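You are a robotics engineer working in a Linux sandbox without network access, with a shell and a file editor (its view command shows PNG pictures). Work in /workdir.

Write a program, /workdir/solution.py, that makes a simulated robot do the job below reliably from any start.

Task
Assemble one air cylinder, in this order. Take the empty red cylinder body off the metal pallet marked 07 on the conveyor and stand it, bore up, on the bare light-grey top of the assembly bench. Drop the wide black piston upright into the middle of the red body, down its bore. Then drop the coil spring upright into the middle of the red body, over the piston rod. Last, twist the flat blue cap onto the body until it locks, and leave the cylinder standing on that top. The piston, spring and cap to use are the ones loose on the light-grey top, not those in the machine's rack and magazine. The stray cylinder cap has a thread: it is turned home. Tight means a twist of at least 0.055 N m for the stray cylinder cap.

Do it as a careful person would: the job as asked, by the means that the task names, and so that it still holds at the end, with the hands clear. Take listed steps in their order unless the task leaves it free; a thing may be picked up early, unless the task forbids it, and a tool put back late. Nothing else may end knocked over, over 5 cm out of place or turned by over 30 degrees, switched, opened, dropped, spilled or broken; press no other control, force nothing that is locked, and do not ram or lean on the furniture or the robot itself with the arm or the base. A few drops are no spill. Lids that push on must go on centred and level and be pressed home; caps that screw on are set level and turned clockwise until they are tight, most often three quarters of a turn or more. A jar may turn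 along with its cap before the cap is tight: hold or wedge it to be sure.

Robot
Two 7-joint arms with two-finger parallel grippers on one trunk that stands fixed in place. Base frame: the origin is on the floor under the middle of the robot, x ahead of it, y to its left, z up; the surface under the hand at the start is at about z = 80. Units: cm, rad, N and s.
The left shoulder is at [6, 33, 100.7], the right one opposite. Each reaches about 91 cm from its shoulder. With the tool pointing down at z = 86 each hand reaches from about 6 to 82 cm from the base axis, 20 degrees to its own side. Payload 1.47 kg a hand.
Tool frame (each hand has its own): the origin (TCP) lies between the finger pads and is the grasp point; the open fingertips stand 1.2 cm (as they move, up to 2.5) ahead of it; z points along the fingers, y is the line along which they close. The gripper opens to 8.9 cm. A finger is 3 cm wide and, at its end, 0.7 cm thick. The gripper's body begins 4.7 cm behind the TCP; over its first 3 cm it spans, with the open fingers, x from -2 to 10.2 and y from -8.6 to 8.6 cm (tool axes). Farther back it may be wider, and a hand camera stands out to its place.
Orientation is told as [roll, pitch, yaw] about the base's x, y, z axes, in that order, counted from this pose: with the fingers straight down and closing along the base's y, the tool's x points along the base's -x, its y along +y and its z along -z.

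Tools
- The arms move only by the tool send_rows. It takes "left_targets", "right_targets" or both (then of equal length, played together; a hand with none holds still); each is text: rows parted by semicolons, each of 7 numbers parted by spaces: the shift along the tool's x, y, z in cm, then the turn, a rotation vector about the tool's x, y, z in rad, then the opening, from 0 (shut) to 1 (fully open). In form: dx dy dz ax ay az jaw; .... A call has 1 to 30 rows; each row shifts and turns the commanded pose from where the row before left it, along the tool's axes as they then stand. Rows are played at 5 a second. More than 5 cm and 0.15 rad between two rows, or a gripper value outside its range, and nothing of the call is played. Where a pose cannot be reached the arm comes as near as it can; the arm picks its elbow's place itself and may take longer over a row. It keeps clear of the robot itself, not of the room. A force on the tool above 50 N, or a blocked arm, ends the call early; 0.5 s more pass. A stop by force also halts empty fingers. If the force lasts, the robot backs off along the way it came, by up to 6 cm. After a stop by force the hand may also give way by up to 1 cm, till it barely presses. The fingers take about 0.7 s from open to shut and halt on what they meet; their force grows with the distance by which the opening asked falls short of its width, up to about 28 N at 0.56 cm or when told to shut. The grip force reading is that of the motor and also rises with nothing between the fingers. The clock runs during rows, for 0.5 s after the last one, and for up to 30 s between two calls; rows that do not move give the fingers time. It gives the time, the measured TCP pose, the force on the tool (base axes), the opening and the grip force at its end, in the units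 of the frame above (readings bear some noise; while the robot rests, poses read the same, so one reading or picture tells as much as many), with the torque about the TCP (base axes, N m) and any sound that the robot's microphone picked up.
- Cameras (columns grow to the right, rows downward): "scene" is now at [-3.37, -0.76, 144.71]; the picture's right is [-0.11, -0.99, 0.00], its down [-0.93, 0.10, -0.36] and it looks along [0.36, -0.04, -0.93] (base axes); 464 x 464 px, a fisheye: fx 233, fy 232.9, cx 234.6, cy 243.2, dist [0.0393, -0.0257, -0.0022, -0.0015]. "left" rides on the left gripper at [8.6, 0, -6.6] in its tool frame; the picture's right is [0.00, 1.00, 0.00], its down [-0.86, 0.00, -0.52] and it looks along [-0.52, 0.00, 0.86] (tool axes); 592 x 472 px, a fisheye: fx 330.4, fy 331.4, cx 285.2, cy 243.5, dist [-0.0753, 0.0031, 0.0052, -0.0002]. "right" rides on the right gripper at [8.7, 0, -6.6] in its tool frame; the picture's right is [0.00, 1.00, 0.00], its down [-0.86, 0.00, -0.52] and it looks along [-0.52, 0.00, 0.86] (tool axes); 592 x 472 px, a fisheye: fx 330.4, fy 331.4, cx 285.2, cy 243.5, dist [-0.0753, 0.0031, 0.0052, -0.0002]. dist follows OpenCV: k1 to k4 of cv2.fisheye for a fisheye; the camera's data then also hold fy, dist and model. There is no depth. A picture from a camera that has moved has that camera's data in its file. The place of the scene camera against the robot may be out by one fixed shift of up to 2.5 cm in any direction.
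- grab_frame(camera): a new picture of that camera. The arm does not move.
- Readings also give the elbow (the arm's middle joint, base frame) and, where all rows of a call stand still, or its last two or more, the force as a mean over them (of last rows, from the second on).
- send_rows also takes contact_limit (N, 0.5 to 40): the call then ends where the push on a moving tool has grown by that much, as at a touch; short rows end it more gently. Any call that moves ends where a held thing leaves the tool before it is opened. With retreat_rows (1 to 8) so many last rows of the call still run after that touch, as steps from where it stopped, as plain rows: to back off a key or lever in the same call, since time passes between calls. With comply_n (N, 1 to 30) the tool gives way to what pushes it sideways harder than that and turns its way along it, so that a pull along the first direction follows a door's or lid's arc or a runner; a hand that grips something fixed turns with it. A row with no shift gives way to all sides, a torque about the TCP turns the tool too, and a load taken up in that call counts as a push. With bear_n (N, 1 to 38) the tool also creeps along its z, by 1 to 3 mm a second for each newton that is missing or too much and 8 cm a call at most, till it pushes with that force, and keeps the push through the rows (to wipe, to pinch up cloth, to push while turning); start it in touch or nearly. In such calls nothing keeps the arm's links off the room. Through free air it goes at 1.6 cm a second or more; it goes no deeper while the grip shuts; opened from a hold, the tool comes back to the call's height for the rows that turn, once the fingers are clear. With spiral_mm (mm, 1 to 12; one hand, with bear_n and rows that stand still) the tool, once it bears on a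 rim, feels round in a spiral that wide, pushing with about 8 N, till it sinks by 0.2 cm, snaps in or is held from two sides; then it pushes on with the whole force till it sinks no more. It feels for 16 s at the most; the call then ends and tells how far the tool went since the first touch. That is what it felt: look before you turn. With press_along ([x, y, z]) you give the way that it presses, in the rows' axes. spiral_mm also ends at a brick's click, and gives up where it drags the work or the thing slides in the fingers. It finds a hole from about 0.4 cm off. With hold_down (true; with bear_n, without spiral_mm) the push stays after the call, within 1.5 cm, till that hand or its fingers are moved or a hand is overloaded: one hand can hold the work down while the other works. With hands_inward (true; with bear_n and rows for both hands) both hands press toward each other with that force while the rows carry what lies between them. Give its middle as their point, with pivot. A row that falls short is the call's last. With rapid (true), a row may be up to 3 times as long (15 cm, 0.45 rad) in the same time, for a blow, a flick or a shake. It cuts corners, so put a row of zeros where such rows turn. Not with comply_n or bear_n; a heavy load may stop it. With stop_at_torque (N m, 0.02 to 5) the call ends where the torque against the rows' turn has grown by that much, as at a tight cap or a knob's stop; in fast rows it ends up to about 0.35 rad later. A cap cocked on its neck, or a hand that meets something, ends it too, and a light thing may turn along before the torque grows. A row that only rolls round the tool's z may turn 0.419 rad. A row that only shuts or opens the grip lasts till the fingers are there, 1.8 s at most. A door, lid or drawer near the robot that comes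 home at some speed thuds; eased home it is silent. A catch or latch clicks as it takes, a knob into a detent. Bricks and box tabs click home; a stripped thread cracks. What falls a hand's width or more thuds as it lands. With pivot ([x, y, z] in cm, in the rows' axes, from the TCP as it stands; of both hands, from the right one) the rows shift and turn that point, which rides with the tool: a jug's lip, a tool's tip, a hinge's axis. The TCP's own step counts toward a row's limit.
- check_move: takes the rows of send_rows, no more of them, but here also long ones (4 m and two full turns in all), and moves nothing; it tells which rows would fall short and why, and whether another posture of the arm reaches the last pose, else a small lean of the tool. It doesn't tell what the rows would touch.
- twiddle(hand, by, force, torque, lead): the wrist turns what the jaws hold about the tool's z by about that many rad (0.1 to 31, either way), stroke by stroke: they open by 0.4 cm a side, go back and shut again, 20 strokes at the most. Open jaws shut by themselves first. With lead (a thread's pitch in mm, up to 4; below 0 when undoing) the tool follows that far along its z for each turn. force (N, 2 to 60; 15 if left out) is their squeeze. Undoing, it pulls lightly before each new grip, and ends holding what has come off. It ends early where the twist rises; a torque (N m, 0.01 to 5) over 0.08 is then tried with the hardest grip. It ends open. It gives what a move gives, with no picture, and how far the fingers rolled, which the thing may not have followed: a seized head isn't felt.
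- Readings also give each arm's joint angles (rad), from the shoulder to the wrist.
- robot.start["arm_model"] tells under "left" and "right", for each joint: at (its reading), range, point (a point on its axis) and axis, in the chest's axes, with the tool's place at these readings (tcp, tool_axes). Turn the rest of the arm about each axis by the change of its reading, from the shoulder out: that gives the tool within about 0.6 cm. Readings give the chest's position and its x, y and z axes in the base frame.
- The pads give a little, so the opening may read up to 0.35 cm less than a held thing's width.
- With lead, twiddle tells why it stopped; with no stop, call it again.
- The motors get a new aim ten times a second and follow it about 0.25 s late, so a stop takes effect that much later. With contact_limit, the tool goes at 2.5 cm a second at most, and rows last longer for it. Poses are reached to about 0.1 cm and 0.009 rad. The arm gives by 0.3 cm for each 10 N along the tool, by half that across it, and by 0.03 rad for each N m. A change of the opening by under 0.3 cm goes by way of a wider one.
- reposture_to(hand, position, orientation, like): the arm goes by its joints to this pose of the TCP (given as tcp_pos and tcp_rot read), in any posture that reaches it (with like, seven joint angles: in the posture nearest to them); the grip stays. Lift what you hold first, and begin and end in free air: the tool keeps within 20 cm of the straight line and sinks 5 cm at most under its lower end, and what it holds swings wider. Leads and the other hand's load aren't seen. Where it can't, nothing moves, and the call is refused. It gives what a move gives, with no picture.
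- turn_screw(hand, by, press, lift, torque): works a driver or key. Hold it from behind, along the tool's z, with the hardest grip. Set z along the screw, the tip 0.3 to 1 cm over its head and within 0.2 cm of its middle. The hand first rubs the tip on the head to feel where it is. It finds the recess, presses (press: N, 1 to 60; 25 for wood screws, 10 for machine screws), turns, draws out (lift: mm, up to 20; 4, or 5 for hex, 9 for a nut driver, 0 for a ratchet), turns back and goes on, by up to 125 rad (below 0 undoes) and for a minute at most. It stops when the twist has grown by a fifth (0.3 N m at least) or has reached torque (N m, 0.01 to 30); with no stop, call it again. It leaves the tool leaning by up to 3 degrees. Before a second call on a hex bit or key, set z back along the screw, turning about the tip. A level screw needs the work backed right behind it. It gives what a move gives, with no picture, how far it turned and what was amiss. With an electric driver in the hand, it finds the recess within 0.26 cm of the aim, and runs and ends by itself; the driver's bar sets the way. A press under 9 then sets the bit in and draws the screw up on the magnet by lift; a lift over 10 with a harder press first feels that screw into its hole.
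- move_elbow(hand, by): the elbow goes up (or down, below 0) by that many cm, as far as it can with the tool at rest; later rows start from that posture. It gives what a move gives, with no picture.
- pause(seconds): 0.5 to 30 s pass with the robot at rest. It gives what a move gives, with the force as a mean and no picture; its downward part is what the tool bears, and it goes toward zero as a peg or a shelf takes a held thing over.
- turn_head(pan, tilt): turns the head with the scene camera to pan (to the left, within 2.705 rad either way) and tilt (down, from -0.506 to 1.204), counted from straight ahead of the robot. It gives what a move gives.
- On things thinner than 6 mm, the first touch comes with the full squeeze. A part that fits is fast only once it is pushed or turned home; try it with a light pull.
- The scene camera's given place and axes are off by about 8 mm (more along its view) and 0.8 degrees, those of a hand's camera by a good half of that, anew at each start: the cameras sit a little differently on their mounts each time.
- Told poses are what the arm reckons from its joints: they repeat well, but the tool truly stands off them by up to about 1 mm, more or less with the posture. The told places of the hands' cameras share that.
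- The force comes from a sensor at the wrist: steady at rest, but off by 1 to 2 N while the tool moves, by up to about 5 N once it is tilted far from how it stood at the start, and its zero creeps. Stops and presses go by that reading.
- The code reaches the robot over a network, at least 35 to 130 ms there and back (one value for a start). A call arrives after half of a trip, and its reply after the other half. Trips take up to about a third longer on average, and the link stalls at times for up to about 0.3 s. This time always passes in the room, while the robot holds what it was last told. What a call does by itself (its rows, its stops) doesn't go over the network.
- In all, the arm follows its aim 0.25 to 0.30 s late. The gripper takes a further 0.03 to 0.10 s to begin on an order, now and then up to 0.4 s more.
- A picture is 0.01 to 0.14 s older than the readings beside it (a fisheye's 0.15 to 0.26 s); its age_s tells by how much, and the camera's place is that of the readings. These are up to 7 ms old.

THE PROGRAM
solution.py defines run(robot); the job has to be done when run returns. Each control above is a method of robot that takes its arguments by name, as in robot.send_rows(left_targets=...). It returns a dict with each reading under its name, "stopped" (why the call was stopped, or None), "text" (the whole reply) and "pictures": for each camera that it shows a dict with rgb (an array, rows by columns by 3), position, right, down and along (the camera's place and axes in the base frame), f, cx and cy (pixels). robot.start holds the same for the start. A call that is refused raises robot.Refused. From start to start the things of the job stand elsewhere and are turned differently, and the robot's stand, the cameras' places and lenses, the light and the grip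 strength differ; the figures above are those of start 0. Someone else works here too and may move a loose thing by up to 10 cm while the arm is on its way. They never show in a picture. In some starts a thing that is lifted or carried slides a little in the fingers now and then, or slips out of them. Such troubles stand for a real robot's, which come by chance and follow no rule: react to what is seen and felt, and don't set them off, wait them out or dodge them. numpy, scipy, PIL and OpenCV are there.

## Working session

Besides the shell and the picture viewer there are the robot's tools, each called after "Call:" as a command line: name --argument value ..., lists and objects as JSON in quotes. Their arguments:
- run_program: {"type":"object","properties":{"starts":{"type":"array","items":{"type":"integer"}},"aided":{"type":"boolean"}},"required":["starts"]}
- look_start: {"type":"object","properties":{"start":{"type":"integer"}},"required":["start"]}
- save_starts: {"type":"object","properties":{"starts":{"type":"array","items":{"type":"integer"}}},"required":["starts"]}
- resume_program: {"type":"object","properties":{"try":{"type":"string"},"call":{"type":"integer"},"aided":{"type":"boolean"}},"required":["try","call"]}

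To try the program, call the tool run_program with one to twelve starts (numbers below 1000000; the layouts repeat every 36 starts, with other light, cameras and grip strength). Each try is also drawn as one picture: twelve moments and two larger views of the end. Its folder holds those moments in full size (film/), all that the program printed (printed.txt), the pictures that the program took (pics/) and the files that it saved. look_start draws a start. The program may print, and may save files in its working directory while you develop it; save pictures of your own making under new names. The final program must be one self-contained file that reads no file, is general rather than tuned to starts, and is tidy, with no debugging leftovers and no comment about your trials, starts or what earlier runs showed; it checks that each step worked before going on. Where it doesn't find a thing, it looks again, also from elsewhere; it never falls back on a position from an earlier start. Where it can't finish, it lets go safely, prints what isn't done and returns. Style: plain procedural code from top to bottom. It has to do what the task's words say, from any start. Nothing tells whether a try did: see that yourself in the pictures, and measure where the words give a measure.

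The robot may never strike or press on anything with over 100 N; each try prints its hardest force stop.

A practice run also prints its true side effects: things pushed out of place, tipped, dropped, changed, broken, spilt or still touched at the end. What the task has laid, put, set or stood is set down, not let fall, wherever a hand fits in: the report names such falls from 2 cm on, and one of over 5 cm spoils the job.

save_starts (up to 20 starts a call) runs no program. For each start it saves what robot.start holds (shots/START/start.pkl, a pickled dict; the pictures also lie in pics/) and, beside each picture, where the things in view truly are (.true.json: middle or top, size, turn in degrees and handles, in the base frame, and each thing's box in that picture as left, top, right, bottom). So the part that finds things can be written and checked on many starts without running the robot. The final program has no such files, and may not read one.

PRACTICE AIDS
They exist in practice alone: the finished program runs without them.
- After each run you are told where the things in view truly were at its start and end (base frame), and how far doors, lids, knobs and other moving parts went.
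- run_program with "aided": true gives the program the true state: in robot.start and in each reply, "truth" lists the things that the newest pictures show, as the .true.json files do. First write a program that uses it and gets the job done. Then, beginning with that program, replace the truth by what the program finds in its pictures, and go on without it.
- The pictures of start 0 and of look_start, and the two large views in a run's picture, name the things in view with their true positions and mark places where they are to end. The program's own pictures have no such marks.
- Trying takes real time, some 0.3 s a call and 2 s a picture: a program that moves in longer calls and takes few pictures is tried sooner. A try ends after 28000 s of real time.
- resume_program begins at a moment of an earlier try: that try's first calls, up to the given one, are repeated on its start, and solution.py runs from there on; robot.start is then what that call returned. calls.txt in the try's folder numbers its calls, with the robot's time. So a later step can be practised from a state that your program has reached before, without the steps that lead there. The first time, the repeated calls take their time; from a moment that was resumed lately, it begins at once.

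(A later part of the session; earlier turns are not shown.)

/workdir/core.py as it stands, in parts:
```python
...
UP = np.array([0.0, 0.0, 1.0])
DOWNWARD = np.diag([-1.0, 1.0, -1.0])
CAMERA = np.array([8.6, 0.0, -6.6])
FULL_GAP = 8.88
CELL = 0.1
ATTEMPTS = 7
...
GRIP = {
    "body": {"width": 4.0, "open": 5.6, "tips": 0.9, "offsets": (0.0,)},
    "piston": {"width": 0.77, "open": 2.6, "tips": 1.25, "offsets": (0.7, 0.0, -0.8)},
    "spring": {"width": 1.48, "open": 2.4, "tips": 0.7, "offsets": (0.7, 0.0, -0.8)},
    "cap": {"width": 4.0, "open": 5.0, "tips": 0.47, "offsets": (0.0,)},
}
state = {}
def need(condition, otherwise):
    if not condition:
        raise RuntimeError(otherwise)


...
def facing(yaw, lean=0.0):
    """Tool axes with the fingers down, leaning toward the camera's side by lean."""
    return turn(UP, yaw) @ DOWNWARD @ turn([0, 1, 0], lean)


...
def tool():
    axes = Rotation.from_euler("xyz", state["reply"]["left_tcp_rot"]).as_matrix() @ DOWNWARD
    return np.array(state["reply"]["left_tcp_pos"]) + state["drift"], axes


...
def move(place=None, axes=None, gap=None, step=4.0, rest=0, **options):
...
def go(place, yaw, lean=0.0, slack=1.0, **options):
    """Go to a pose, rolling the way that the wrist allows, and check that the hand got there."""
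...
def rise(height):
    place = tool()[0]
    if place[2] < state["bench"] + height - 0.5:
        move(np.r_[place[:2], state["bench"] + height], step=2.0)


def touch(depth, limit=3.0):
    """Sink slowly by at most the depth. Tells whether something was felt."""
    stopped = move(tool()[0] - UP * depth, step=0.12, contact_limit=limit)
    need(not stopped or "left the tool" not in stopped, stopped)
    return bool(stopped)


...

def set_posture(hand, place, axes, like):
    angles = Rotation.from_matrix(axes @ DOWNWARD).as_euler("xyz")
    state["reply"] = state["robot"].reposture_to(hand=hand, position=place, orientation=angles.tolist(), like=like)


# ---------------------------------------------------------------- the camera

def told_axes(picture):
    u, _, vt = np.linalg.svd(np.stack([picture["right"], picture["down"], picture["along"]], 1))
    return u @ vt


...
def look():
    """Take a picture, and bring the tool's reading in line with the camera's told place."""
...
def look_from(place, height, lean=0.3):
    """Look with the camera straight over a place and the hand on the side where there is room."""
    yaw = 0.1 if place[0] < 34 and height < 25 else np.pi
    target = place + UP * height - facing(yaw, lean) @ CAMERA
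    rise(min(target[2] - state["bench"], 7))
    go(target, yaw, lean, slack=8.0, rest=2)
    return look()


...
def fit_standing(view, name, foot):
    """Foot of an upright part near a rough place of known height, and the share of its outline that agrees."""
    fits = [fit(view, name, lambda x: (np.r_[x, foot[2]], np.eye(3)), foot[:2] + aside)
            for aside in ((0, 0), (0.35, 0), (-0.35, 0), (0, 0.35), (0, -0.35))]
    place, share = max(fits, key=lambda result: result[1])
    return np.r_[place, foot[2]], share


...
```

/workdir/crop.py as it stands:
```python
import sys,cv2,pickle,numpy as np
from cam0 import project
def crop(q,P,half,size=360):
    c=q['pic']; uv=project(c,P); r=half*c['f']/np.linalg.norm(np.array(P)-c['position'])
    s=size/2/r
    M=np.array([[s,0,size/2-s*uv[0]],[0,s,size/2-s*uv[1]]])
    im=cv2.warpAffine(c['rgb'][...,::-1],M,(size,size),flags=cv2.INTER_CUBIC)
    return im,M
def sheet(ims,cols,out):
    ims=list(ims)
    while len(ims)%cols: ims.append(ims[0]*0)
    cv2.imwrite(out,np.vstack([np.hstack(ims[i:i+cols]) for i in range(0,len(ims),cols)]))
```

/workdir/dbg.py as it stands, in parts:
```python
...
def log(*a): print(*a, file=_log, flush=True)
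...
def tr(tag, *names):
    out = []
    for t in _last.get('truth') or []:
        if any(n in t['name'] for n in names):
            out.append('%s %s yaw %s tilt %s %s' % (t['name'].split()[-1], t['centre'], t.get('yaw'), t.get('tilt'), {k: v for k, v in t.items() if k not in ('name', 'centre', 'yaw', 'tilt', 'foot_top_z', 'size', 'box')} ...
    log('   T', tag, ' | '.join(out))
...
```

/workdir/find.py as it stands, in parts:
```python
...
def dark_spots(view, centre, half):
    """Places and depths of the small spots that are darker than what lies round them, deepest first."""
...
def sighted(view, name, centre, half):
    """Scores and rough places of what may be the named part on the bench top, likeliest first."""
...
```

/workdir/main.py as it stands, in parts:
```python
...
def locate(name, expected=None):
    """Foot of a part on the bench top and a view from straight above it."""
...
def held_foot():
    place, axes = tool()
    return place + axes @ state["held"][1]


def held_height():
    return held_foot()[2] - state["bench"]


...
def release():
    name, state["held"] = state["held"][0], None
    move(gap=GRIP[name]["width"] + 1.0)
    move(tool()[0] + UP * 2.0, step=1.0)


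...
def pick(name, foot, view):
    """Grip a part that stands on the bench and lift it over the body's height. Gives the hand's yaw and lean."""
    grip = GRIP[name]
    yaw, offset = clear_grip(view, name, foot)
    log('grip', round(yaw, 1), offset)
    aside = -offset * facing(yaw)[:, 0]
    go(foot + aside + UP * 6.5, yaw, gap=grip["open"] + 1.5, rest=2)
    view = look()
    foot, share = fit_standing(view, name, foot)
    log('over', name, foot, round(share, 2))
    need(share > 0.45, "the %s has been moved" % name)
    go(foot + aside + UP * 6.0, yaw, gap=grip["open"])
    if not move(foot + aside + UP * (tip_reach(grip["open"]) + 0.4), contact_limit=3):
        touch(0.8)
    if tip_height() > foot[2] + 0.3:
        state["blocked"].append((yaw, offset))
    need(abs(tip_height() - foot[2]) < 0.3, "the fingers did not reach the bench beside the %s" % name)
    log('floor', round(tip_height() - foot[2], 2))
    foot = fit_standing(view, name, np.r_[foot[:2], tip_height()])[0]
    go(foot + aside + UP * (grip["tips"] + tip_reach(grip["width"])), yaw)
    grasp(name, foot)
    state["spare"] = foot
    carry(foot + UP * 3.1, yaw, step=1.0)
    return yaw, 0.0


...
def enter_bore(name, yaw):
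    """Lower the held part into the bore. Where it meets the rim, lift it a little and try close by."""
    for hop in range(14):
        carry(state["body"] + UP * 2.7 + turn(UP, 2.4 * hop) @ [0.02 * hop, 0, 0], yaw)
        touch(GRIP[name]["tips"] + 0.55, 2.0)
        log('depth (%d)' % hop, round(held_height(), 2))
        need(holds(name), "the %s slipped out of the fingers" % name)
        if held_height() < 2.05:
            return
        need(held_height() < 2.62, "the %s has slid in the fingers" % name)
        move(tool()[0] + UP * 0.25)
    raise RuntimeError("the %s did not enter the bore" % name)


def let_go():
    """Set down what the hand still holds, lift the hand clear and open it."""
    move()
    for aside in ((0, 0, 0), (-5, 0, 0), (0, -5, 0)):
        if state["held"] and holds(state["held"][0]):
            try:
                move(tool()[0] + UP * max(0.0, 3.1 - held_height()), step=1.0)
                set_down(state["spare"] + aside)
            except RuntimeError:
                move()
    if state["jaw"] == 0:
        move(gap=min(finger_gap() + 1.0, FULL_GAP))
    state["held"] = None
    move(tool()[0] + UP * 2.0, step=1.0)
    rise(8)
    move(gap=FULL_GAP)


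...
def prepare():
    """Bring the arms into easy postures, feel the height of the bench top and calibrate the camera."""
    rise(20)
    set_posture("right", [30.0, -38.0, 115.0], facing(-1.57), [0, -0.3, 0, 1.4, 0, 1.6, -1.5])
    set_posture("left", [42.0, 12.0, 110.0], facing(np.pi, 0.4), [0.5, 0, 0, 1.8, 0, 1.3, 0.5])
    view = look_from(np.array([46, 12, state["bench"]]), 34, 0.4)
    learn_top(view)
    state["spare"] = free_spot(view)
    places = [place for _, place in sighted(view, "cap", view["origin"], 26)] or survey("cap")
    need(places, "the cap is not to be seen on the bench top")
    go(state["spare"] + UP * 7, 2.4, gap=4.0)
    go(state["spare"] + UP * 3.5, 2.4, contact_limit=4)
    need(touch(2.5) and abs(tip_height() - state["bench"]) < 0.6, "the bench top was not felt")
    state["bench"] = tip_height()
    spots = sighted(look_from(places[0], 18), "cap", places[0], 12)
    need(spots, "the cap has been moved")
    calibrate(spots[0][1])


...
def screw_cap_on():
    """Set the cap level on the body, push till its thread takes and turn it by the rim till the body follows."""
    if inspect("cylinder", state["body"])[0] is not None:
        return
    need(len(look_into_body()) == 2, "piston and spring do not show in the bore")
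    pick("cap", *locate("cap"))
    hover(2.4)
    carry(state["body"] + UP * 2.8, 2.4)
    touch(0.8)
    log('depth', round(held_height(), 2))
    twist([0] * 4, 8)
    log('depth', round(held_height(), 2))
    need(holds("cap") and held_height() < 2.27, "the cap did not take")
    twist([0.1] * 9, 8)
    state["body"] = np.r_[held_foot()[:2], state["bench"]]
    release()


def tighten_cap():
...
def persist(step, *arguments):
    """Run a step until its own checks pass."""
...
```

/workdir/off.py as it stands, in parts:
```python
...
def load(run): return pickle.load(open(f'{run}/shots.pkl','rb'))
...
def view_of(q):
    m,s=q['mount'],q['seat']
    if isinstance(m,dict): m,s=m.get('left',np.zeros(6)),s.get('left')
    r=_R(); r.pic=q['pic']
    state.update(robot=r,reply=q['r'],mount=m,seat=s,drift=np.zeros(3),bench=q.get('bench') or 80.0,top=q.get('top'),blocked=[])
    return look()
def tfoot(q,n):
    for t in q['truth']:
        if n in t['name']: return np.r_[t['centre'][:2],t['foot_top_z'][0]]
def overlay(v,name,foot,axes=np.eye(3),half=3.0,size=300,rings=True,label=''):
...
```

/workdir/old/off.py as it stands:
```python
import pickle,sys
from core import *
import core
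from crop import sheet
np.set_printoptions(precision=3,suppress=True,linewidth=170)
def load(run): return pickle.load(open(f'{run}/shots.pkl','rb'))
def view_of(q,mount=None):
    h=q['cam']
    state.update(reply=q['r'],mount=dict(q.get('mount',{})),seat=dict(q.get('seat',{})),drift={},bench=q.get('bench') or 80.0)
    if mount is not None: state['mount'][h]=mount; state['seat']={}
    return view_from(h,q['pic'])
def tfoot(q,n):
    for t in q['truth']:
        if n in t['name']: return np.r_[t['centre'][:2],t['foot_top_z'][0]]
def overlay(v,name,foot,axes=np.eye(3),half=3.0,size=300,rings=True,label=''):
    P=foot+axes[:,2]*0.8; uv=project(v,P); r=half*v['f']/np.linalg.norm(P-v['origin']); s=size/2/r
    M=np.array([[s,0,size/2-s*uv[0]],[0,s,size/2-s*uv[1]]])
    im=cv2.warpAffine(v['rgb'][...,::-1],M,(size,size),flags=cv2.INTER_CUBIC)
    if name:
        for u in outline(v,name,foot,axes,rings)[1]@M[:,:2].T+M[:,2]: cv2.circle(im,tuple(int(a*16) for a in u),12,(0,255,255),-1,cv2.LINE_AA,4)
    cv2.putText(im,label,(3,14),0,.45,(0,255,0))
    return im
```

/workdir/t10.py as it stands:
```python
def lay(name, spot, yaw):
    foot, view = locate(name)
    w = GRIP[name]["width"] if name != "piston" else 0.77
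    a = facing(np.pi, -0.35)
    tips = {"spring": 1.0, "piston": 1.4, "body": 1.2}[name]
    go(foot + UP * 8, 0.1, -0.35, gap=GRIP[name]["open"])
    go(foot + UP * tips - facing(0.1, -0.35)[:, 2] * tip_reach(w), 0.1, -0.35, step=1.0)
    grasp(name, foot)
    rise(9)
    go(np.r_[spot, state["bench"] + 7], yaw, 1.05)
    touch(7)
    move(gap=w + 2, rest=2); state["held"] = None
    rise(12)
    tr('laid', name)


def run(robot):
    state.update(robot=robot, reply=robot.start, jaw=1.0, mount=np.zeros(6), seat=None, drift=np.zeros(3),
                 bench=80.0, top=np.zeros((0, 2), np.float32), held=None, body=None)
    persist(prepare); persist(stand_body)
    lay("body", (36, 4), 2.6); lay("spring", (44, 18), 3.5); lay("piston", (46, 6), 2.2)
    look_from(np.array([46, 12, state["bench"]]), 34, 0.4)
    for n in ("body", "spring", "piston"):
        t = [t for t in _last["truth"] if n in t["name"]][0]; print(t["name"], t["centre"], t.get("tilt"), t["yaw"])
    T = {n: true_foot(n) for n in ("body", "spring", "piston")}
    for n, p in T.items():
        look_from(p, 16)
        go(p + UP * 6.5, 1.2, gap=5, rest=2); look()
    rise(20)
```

```bash
cd /workdir; python3 - <<'EOF'
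m=open('main.py').read()
m=m.replace('''        touch(GRIP[name]["tips"] + 0.55, 2.0)
''','''        need(touch(GRIP[name]["tips"] + 0.7, 2.0), "the body was not felt")
''')
m=m.replace('''    touch(0.8)
    log('depth', round(held_height(), 2))
''','''    need(touch(1.2), "the body was not felt")
    log('depth', round(held_height(), 2))
''')
m=m.replace('held_height() < 2.27, "the cap did not take"','1.8 < held_height() < 2.27, "the cap did not take"')
m=m.replace('''    state["body"] = np.r_[held_foot()[:2], state["bench"]]
    release()
''','''    state["body"] = np.r_[held_foot()[:2], state["bench"]]
    release()
    state["body"] = locate("cylinder", state["body"])[0]
''')
open('main.py','w').write(m)
t=open('t10.py').read()
t=t.replace('lay("body", (36, 4), 2.6); lay("spring", (44, 18), 3.5); lay("piston", (46, 6), 2.2)','persist(lay,"body", (36, -2), 2.6); persist(lay,"spring", (44, 18), 3.5); persist(lay,"piston", (44, 7), 2.2)')
open('t10.py','w').write(t)
EOF
cat core.py find.py main.py t10.py dbg.py > solution.py
```

```text
(no output)
```

Call:
run_program --starts '[1010]' --aided true

```text
start 1010: the program crashed; ended at 294 s after 181 calls; force stops 0; side effects: none; picture: runs/021_start1010/film.png
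truly, at the start (base frame, cm): wide-bore cylinder body middle [64.8, 36.5, 98.1], turned -78.0 degrees; bench top top [36.5, -37.3, 80.0], turned -90.0 degrees; wide piston middle [34.4, 11.8, 81.0], turned -77.0 degrees; coil spring middle [40.9, -10.4, 80.7], turned 163.0 degrees; stray cylinder cap middle [48.5, -2.3, 80.4], turned -90.0 degrees
truly, at the end (base frame, cm): wide-bore cylinder body middle [40.9, -4.5, 81.2], turned 81.0 degrees; bench top top [36.5, -37.3, 80.0], turned -90.0 degrees; wide piston middle [34.4, 11.8, 81.0], turned -77.0 degrees; coil spring middle [40.9, -10.4, 80.7], turned 163.0 degrees; stray cylinder cap middle [48.5, -2.3, 80.4], turned -90.0 degrees; right plug front thumb screw middle [63.4, -18.8, 86.0], turned to 0.0 degrees (shut 0.0, open 270.0); right signal plug middle [65.7, -18.8, 85.1], turned -90.0 degrees; right signal cable middle [69.1, -16.1, 86.2]; right plug rear thumb screw middle [68.0, -18.8, 86.0], turned to 0.0 degrees (shut 0.0, open 270.0); gauge lever middle [60.6, -47.3, 94.0], turned to -0.0 degrees (shut 0.0, open 55.0); gauge zero key middle [66.0, -51.7, 96.1], slid to -0.0 (shut 0.0, open 0.3)
truly, parts that move: gauge lever turns from 0 (shut) to 55 (open) degrees: -0 at the start, -0 to -0 on the way, -0 at the end; left plug front thumb screw turns from 0 (shut) to 270 (open) degrees: 0 at the start, 0 to 0 on the way, 0 at the end; left plug rear thumb screw turns from 0 (shut) to 270 (open) degrees: 0 at the start, 0 to 0 on the way, 0 at the end; right plug front thumb screw turns from 0 (shut) to 270 (open) degrees: 0 at the start, 0 to 0 on the way, 0 at the end; right plug rear thumb screw turns from 0 (shut) to 270 (open) degrees: 0 at the start, 0 to 0 on the way, 0 at the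 end; spring shuttle slides from 0 (shut) to 76 (open) mm: 0 at the start, 0 to 0 on the way, 0 at the end; right clamp knob turns from 0 (shut) to 90 (open) degrees: 0 at the start, 0 to 0 on the way, 0 at the end; stopper pin slides from 0 (shut) to 17 (open) mm: 0 at the start, 0 to 0 on the way, 0 at the end
lay: the arm fell short
lay: the arm fell short
lay: the arm fell short
lay: the arm fell short
lay: the arm fell short
lay: the arm fell short
lay: the arm fell short
lay: the arm fell short
lay: the arm fell short
lay: the arm fell short
lay: the arm fell short
lay: the arm fell short
lay: the arm fell short
lay: the arm fell short
wide-bore cylinder body [40.9, -4.5, 81.2] 0 81.0
coil spring [40.9, -10.4, 80.7] 0 163.0
wide piston [34.4, 11.8, 81.0] 0 -77.0
Traceback (most recent call last):
  File "solution.py", line 810, in run
    _run(Spy(robot))
    ~~~~^^^^^^^^^^^^
  File "solution.py", line 760, in run
    go(p + UP * 6.5, 1.2, gap=5, rest=2); look()
    ~~^^^^^^^^^^^^^^^^^^^^^^^^^^^^^^^^^^
  File "solution.py", line 103, in go
    need(np.linalg.norm(tool()[0] - place) < slack, "the arm fell short")
    ~~~~^^^^^^^^^^^^^^^^^^^^^^^^^^^^^^^^^^^^^^^^^^^^^^^^^^^^^^^^^^^^^^^^^
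  File "solution.py", line 39, in need
    raise RuntimeError(otherwise)
RuntimeError: the arm fell short
```

```bash
cd /workdir; grep -B3 -m3 "TROUBLE" runs/021_start1010/log.txt | cut -c1-150; python3 - <<'EOF'
from off import *
S=load('runs/021_start1010')
for q in S[10::4]: print(q['n'],q['tag'],q['r']['left_tcp_pos'],q['r']['left_joint angles'],q['r']['left_elbow'])
import pickle
print([j['range'] for j in pickle.load(open('shots/0/start.pkl','rb'))['arm_model']['left']['joints']] if 'joints' in pickle.load(open('shots/0/start.pkl','rb'))['arm_model']['left'] else pickle.load(open('shots/0/start.pkl','rb'))['arm_model']['left'].keys())
EOF
```

```text
inspect spring 0.53 [ 40.944 -10.459  80.044] 1.0
  #61 106.2 send l [36.69, -10.26, 87.38] [-0.117, -0.155, 2.105] F [0.5, 0.0, -0.2] T [0.01, 0.07, 0.01] g 6.0 0.1 
  #62 107.2 send l [36.94, -10.24, 87.4] [-0.126, -0.164, 1.978] F [0.5, -0.2, -0.5] T [0.04, 0.08, 0.02] g 2.41 0.0 
TROUBLE the arm fell short
--
inspect spring 0.45 [ 40.971 -10.45   80.044] 1.0
  #70 119.2 send l [36.6, -10.37, 87.46] [-0.112, -0.154, 2.114] F [0.1, -0.1, -0.9] T [0.04, 0.04, 0.01] g 8.87 0.0 
  #71 120.3 send l [36.78, -10.26, 87.47] [-0.119, -0.162, 1.979] F [0.0, -0.3, -0.2] T [0.05, 0.01, 0.01] g 2.44 0.0 
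TROUBLE the arm fell short
--
inspect spring 0.46 [ 40.986 -10.444  80.044] 1.0
  #79 132.5 send l [36.7, -10.22, 87.42] [-0.113, -0.155, 2.112] F [0.0, 0.0, -0.6] T [0.01, 0.0, 0.0] g 8.87 0.0 
  #80 133.6 send l [36.87, -10.16, 87.46] [-0.124, -0.166, 1.985] F [0.7, 0.2, -0.2] T [-0.02, 0.1, 0.01] g 2.35 0.0 
TROUBLE the arm fell short
42 inspect [35.7, 7.98, 87.24] [-0.016, -0.356, 0.827, 2.681, 0.093, 0.497, 0.735] [-0.81, 29.0, 129.39]
60 inspect [34.61, -10.3, 87.08] [0.768, 0.719, 0.613, 1.468, 2.361, -1.091, -1.518] [20.1, 15.2, 119.9]
78 inspect [34.56, -10.33, 87.18] [0.784, 0.709, 0.586, 1.466, 2.382, -1.08, -1.525] [19.81, 15.12, 120.11]
96 inspect [34.43, -10.3, 87.15] [0.777, 0.714, 0.6, 1.464, 2.377, -1.089, -1.525] [19.91, 15.09, 119.99]
114 inspect [34.64, -10.21, 87.25] [0.744, 0.721, 0.649, 1.477, 2.337, -1.1, -1.496] [20.41, 15.39, 119.9]
129 inspect [28.27, 11.99, 87.21] [-0.695, 0.3, 1.904, 2.492, 2.321, -0.822, -1.335] [14.61, 33.7, 129.21]
147 inspect [28.32, 11.91, 87.14] [-0.674, 0.297, 1.883, 2.487, 2.321, -0.824, -1.332] [14.59, 33.49, 129.2]
165 inspect [28.21, 11.85, 87.16] [-0.675, 0.307, 1.888, 2.489, 2.318, -0.827, -1.335] [14.8, 33.7, 129.09]
180 run [34.65, -4.4, 87.03] [0.314, 0.766, 1.141, 1.805, 2.04, -1.185, -1.269] [25.29, 21.72, 120.29]
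dict_keys(['at', 'range', 'point', 'axis', 'slides', 'tcp', 'tool_axes'])
```

```bash
cd /workdir; sed -n '/#46 pic/,/#60 pic/p' runs/021_start1010/log.txt | sed 's/F \[.*T \[[^]]*\]//' | cut -c1-140 | head -24;  sed -n '/#46 pic/,/laid/p' runs/019_start1010/log.txt | sed 's/F \[.*T \[[^]]*\]//' | cut -c1-140 | tail -9; python3 -c "
import pickle; print(pickle.load(open('shots/0/start.pkl','rb'))['arm_model']['left']['range'])"
```

```text
  #46 pic 12 inspect
inspect body 1.0 [41.924  7.809 80.044] 0.9431438127090301
  #47 69.5 send l [38.69, 7.89, 87.66] [0.002, -0.349, 1.62]  g 4.99 0.0 
  #48 72.4 send l [41.91, 7.83, 87.99] [0.003, -0.353, 0.094]  g 5.6 0.0 
  #49 74.1 send l [41.02, 7.72, 83.56] [-0.007, -0.347, 0.108]  g 5.6 0.0 
  #50 75.7 send l [41.06, 7.62, 83.56] [-0.007, -0.347, 0.108]  g 3.97 27.7 
      CHANGED body ([41.9, 7.9, 81.2], 0) ([41.9, 7.7, 81.3], 0)
own [0.392 0.13  3.599]
  #51 76.9 send l [41.0, 7.6, 89.0] [-0.007, -0.347, 0.108]  g 3.97 27.9 
      in hand body [0.02 0.03 2.44] tilt 0 [41.8, 7.7, 86.7]
  #52 81.7 send l [36.07, -1.89, 86.96] [-0.012, 1.051, 2.59]  g 3.97 27.7 
      in hand body [-0.06 -0.07  2.44] tilt 80 [37.9, -2.9, 85.7]
  #53 88.3 send l [36.07, -1.9, 86.03] [-0.016, 1.049, 2.583]  g 3.97 27.2 
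      in hand body [-0.03 -0.08  2.42] tilt 80 [37.9, -2.9, 84.8]
  #54 94.8 send l [36.07, -1.9, 86.03] [-0.016, 1.049, 2.583]  g 3.97 28.0 
      in hand body [-0.03 -0.08  2.42] tilt 80 [37.9, -2.9, 84.8]
  #55 96.3 send l [36.07, -1.9, 86.03] [-0.016, 1.049, 2.583]  g 6.0 0.0 
      in hand body [-1.46 -0.24  7.16] tilt 0 [40.9, -4.5, 81.2]
  #56 97.7 send l [36.03, -1.85, 92.11] [-0.014, 1.047, 2.586]  g 6.0 0.1 
   T laid body [40.9, -4.5, 81.2] yaw 81.0 tilt 0 
  #57 100.2 send l [40.61, 12.03, 104.55] [0.005, 0.398, -3.138]  g 6.0 0.0 
  #58 pic 13 survey
  #59 103.5 send l [34.61, -10.3, 87.08] [-0.003, 0.302, 3.142]  g 6.0 0.2 
  #60 pic 14 inspect
      in hand body [-0.15 -0.01  2.36] tilt 80 [37.7, 3.0, 85.8]
  #52 84.9 send l [36.1, 3.89, 83.49] [-0.007, 1.049, 2.597]  g 4.0 28.1 
      in hand body [-0.14 -0.02  2.35] tilt 80 [37.8, 2.9, 82.2]
  #53 86.2 send l [36.09, 3.89, 83.47] [-0.005, 1.049, 2.597]  g 4.0 27.8 stopped in row 3 (left hand): TOUCH
      in hand body [-0.12 -0.03  2.35] tilt 80 [37.8, 2.9, 82.2]
  #54 87.6 send l [36.09, 3.88, 83.47] [-0.005, 1.051, 2.597]  g 6.0 0.0 
      in hand body [-0.54 -0.09  2.01] tilt 90 [37.4, 3.2, 82.0]
  #55 89.4 send l [36.02, 3.9, 92.04] [-0.005, 1.049, 2.597]  g 6.0 0.1 
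   T laid body [37.4, 3.2, 82.0] yaw 59.0 tilt 90 
[[-3.05433, 3.05433], [-2.02458, 2.05949], [-3.05433, 3.05433], [-0.05236, 3.15905], [-3.05433, 3.05433], [-1.65806, 3.10669], [-3.05433, 3.05433]]
```

```bash
cd /workdir; python3 - <<'EOF'
c=open('core.py').read()
c=c.replace('''def set_posture(hand, place, axes, like):
    angles = Rotation.from_matrix(axes @ DOWNWARD).as_euler("xyz")
    state["reply"] = state["robot"].reposture_to(hand=hand, position=place, orientation=angles.tolist(), like=like)
''','''def set_posture(hand, place, axes, like):
    angles = Rotation.from_matrix(axes @ DOWNWARD).as_euler("xyz")
    state["reply"] = state["robot"].reposture_to(hand=hand, position=place, orientation=angles.tolist(), like=like)


def go_home():
    """Bring the arm high over the bench, in the posture from which the wrist rolls freely."""
    rise(30)
    move(np.array(HOME))
    set_posture("left", HOME, facing(np.pi, 0.3), [0.5, 0, 0, 1.8, 0, 1.3, 0.5])
''')
c=c.replace('FULL_GAP = 8.88\n','SHOULDER = np.array([6.0, 33.0])\nHOME = [42.0, 12.0, 110.0]\nFULL_GAP = 8.88\n')
c=c.replace('yaw = 0.1 if place[0] < 34 and height < 25 else np.pi','near = place[0] < 30 or np.linalg.norm(place[:2] - SHOULDER) < 38\n    yaw = 0.1 if near and height < 25 else np.pi')
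open('core.py','w').write(c)
m=open('main.py').read()
m=m.replace('''    set_posture("left", [42.0, 12.0, 110.0], facing(np.pi, 0.4), [0.5, 0, 0, 1.8, 0, 1.3, 0.5])
''','''    go_home()
''')
m=m.replace('''    rise(20)
    set_posture("right"''','''    set_posture("right"''')
m=m.replace('''                let_go()
            step(''','''                let_go()
                go_home()
            step(''')
open('main.py','w').write(m)
t=open('t10.py').read()
t=t.replace('persist(prepare); persist(stand_body)\n','''persist(prepare)
    for xy in ((38, 4), (30, 18)):
        for yaw in (0.1, 0.7, 1.3, 1.9):
            go(np.r_[xy, 92], yaw, 0, gap=1.5, slack=9)
            s = move(np.r_[xy, 88], facing(yaw, 1.15)); s2 = move(np.r_[xy, 81], facing(yaw, 1.15), contact_limit=3)
            print(xy, yaw, s, bool(s2), tool()[0].round(1), round(float(np.arccos(-tool()[1][2, 2])), 2), np.round(state["reply"]["left_joint angles"], 1))
            rise(12)
    go_home()
    persist(stand_body)
''')
t=t.replace('(36, -2), 2.6','(38, 0), 0.7').replace('(44, 18), 3.5','(33, 19), 0.5').replace('(44, 7), 2.2','(42, 10), 1.3')
t=t.replace("        go(p + UP * 6.5, 1.2, gap=5, rest=2); look()","        go(p + UP * 6.5, 1.2, gap=5, rest=2, slack=9); look()").replace("    tr('laid', name)","    tr('laid', name); go_home()")
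open('t10.py','w').write(t)
EOF
cat core.py find.py main.py t10.py dbg.py > solution.py
```

```text
(no output)
```

Call:
run_program --starts '[1010]' --aided true

```text
start 1010: the program ran to its end; ended at 310 s after 169 calls; force stops 0; side effects: body red tipped; spring tipped; piston black tipped; picture: runs/022_start1010/film.png
truly, at the start (base frame, cm): wide-bore cylinder body middle [64.8, 36.5, 98.1], turned -78.0 degrees; bench top top [36.5, -37.3, 80.0], turned -90.0 degrees; wide piston middle [34.4, 11.8, 81.0], turned -77.0 degrees; coil spring middle [40.9, -10.4, 80.7], turned 163.0 degrees; stray cylinder cap middle [48.5, -2.3, 80.4], turned -90.0 degrees
truly, at the end (base frame, cm): wide-bore cylinder body middle [36.9, -1.0, 82.0], turned -50.0 degrees; bench top top [36.5, -37.3, 80.0], turned -90.0 degrees; wide piston middle [37.9, 2.2, 80.7], turned -50.0 degrees; coil spring middle [30.7, 18.4, 80.8], turned 119.0 degrees; stray cylinder cap middle [48.5, -2.3, 80.4], turned -90.0 degrees; left signal plug middle [65.7, 16.7, 85.1], turned -90.0 degrees; right plug front thumb screw middle [63.4, -18.8, 86.0], turned to 0.0 degrees (shut 0.0, open 270.0); right signal plug middle [65.7, -18.8, 85.1], turned -90.0 degrees; gauge lever middle [60.6, -47.3, 94.0], turned to -0.0 degrees (shut 0.0, open 55.0); left signal cable middle [69.0, 20.1, 85.8]; right signal cable middle [69.1, -16.1, 86.2]; right plug rear thumb screw middle [68.0, -18.8, 86.0], turned to 0.0 degrees (shut 0.0, open 270.0); gauge zero key middle [66.0, -51.7, 96.1], slid to -0.0 (shut 0.0, open 0.3)
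truly, parts that move: gauge lever turns from 0 (shut) to 55 (open) degrees: -0 at the start, -0 to -0 on the way, -0 at the end; left plug front thumb screw turns from 0 (shut) to 270 (open) degrees: 0 at the start, 0 to 0 on the way, 0 at the end; left plug rear thumb screw turns from 0 (shut) to 270 (open) degrees: 0 at the start, 0 to 0 on the way, 0 at the end; right plug front thumb screw turns from 0 (shut) to 270 (open) degrees: 0 at the start, 0 to 0 on the way, 0 at the end; right plug rear thumb screw turns from 0 (shut) to 270 (open) degrees: 0 at the start, 0 to 0 on the way, 0 at the end; spring shuttle slides from 0 (shut) to 76 (open) mm: 0 at the start, 0 to 0 on the way, 0 at the end; right clamp knob turns from 0 (shut) to 90 (open) degrees: 0 at the start, 0 to 0 on the way, 0 at the end; stopper pin slides from 0 (shut) to 17 (open) mm: 0 at the start, 0 to 0 on the way, 0 at the end
prepare: the views of the cap do not agree
(38, 4) 0.1 None True [38.   3.9 82.4] 1.15 [ 0.2  0.9  0.3  1.4  0.3  1.8 -2.6]
(38, 4) 0.7 None True [38.   4.  82.4] 1.15 [ 0.1  0.6  0.2  1.9  0.8  1.4 -2.6]
(38, 4) 1.3 None True [38.   4.  82.4] 1.15 [ 0.2  0.3  0.1  2.4  1.4  1.2 -2.7]
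(38, 4) 1.9 None True [37.9  4.  82.4] 1.15 [ 0.4  0.1  0.1  2.7  2.2  0.9 -2.9]
(30, 18) 0.1 None True [30.  18.  82.4] 1.15 [ 0.2  0.5  0.1  2.   0.3  1.7 -2.9]
(30, 18) 0.7 None True [30.3 17.7 86.5] 1.14 [ 0.1  0.3 -0.1  2.3  0.7  1.6 -2.8]
(30, 18) 1.3 stopped in row 9 (left hand): the arm was blocked; the commanded pose is now the measured one True [30.7 17.5 89.2] 1.1 [ 0.2 -0.2 -0.4  2.7  0.9  1.3 -2.6]
(30, 18) 1.9 stopped in row 8 (left hand): the arm was blocked; the commanded pose is now the measured one True [30.3 18.2 89.3] 0.77 [ 0.9 -1.7 -1.5  3.1 -1.2  1.  -0.4]
wide-bore cylinder body [36.9, -1.0, 82.0] 90 -50.0
coil spring [30.7, 18.4, 80.8] 90 119.0
wide piston [37.9, 2.2, 80.7] 110 -50.0
```

```bash
cd /workdir; grep calibrated runs/022_start1010/log.txt; cat > o5.py <<'EOF'
from off import *
exec(open('find.py').read())
S=load('runs/022_start1010'); ims=[]
for k,n in enumerate(('body','spring','piston')):
  for q in (S[-7],S[-6+2*k],S[-5+2*k]):
    v=view_of(q); t=tfoot(q,n); f,sh=fit_standing(v,n,t)
    sp=[(round(s,2),p[:2].round(1)) for s,p in sighted(v,n,t,8)]
    ds=[(round(d,2),round(a,2)) for p,d,a in dark_spots(v,t+UP*.6,4) if np.linalg.norm((p-t)[:2])<1.5]
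    print(n,t,'upright share',round(sh,2),sp,ds)
    ims.append(overlay(v,None,t,half=3.2 if n=='body' else 2,size=260))
cv2.imwrite('v/a.png',np.vstack([np.hstack(ims[k::3]) for k in range(3)]))
EOF
python3 o5.py
```

```text
calibrated 0.84 [ 0.544  0.    -0.012 -0.008 -0.005  0.004]
calibrated 0.17 [ 0.615  0.036  0.072 -0.004 -0.01  -0.007]
body [36.9 -1.  79.8] upright share 0.25 [(1.0, array([36.8, -1.2]))] []
body [36.9 -1.  79.8] upright share 0.13 [(1.0, array([37. , -0.9]))] []
body [36.9 -1.  79.8] upright share 0.15 [(1.0, array([37.5, -0. ]))] []
spring [30.7 18.4 79.8] upright share 0.0 [] []
spring [30.7 18.4 79.8] upright share 0.54 [(np.float64(0.88), array([30.8, 18.4])), (np.float64(0.44), array([31.6, 25.4]))] [(np.float64(0.46), np.float64(0.85))]
spring [30.7 18.4 79.8] upright share 0.53 [(np.float64(0.9), array([30.6, 18.3])), (np.float64(-0.14), array([31. , 25.3]))] [(np.float64(0.44), np.float64(0.76))]
piston [37.9  2.2 79.1] upright share 0.81 [(np.float64(0.38), array([38.3,  2.8]))] [(np.float64(0.7), np.float64(0.37))]
piston [37.9  2.2 79.1] upright share 0.42 [(np.float64(0.46), array([38.1,  2.3]))] [(np.float64(0.59), np.float64(0.53))]
piston [37.9  2.2 79.1] upright share 0.13 [] []
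```

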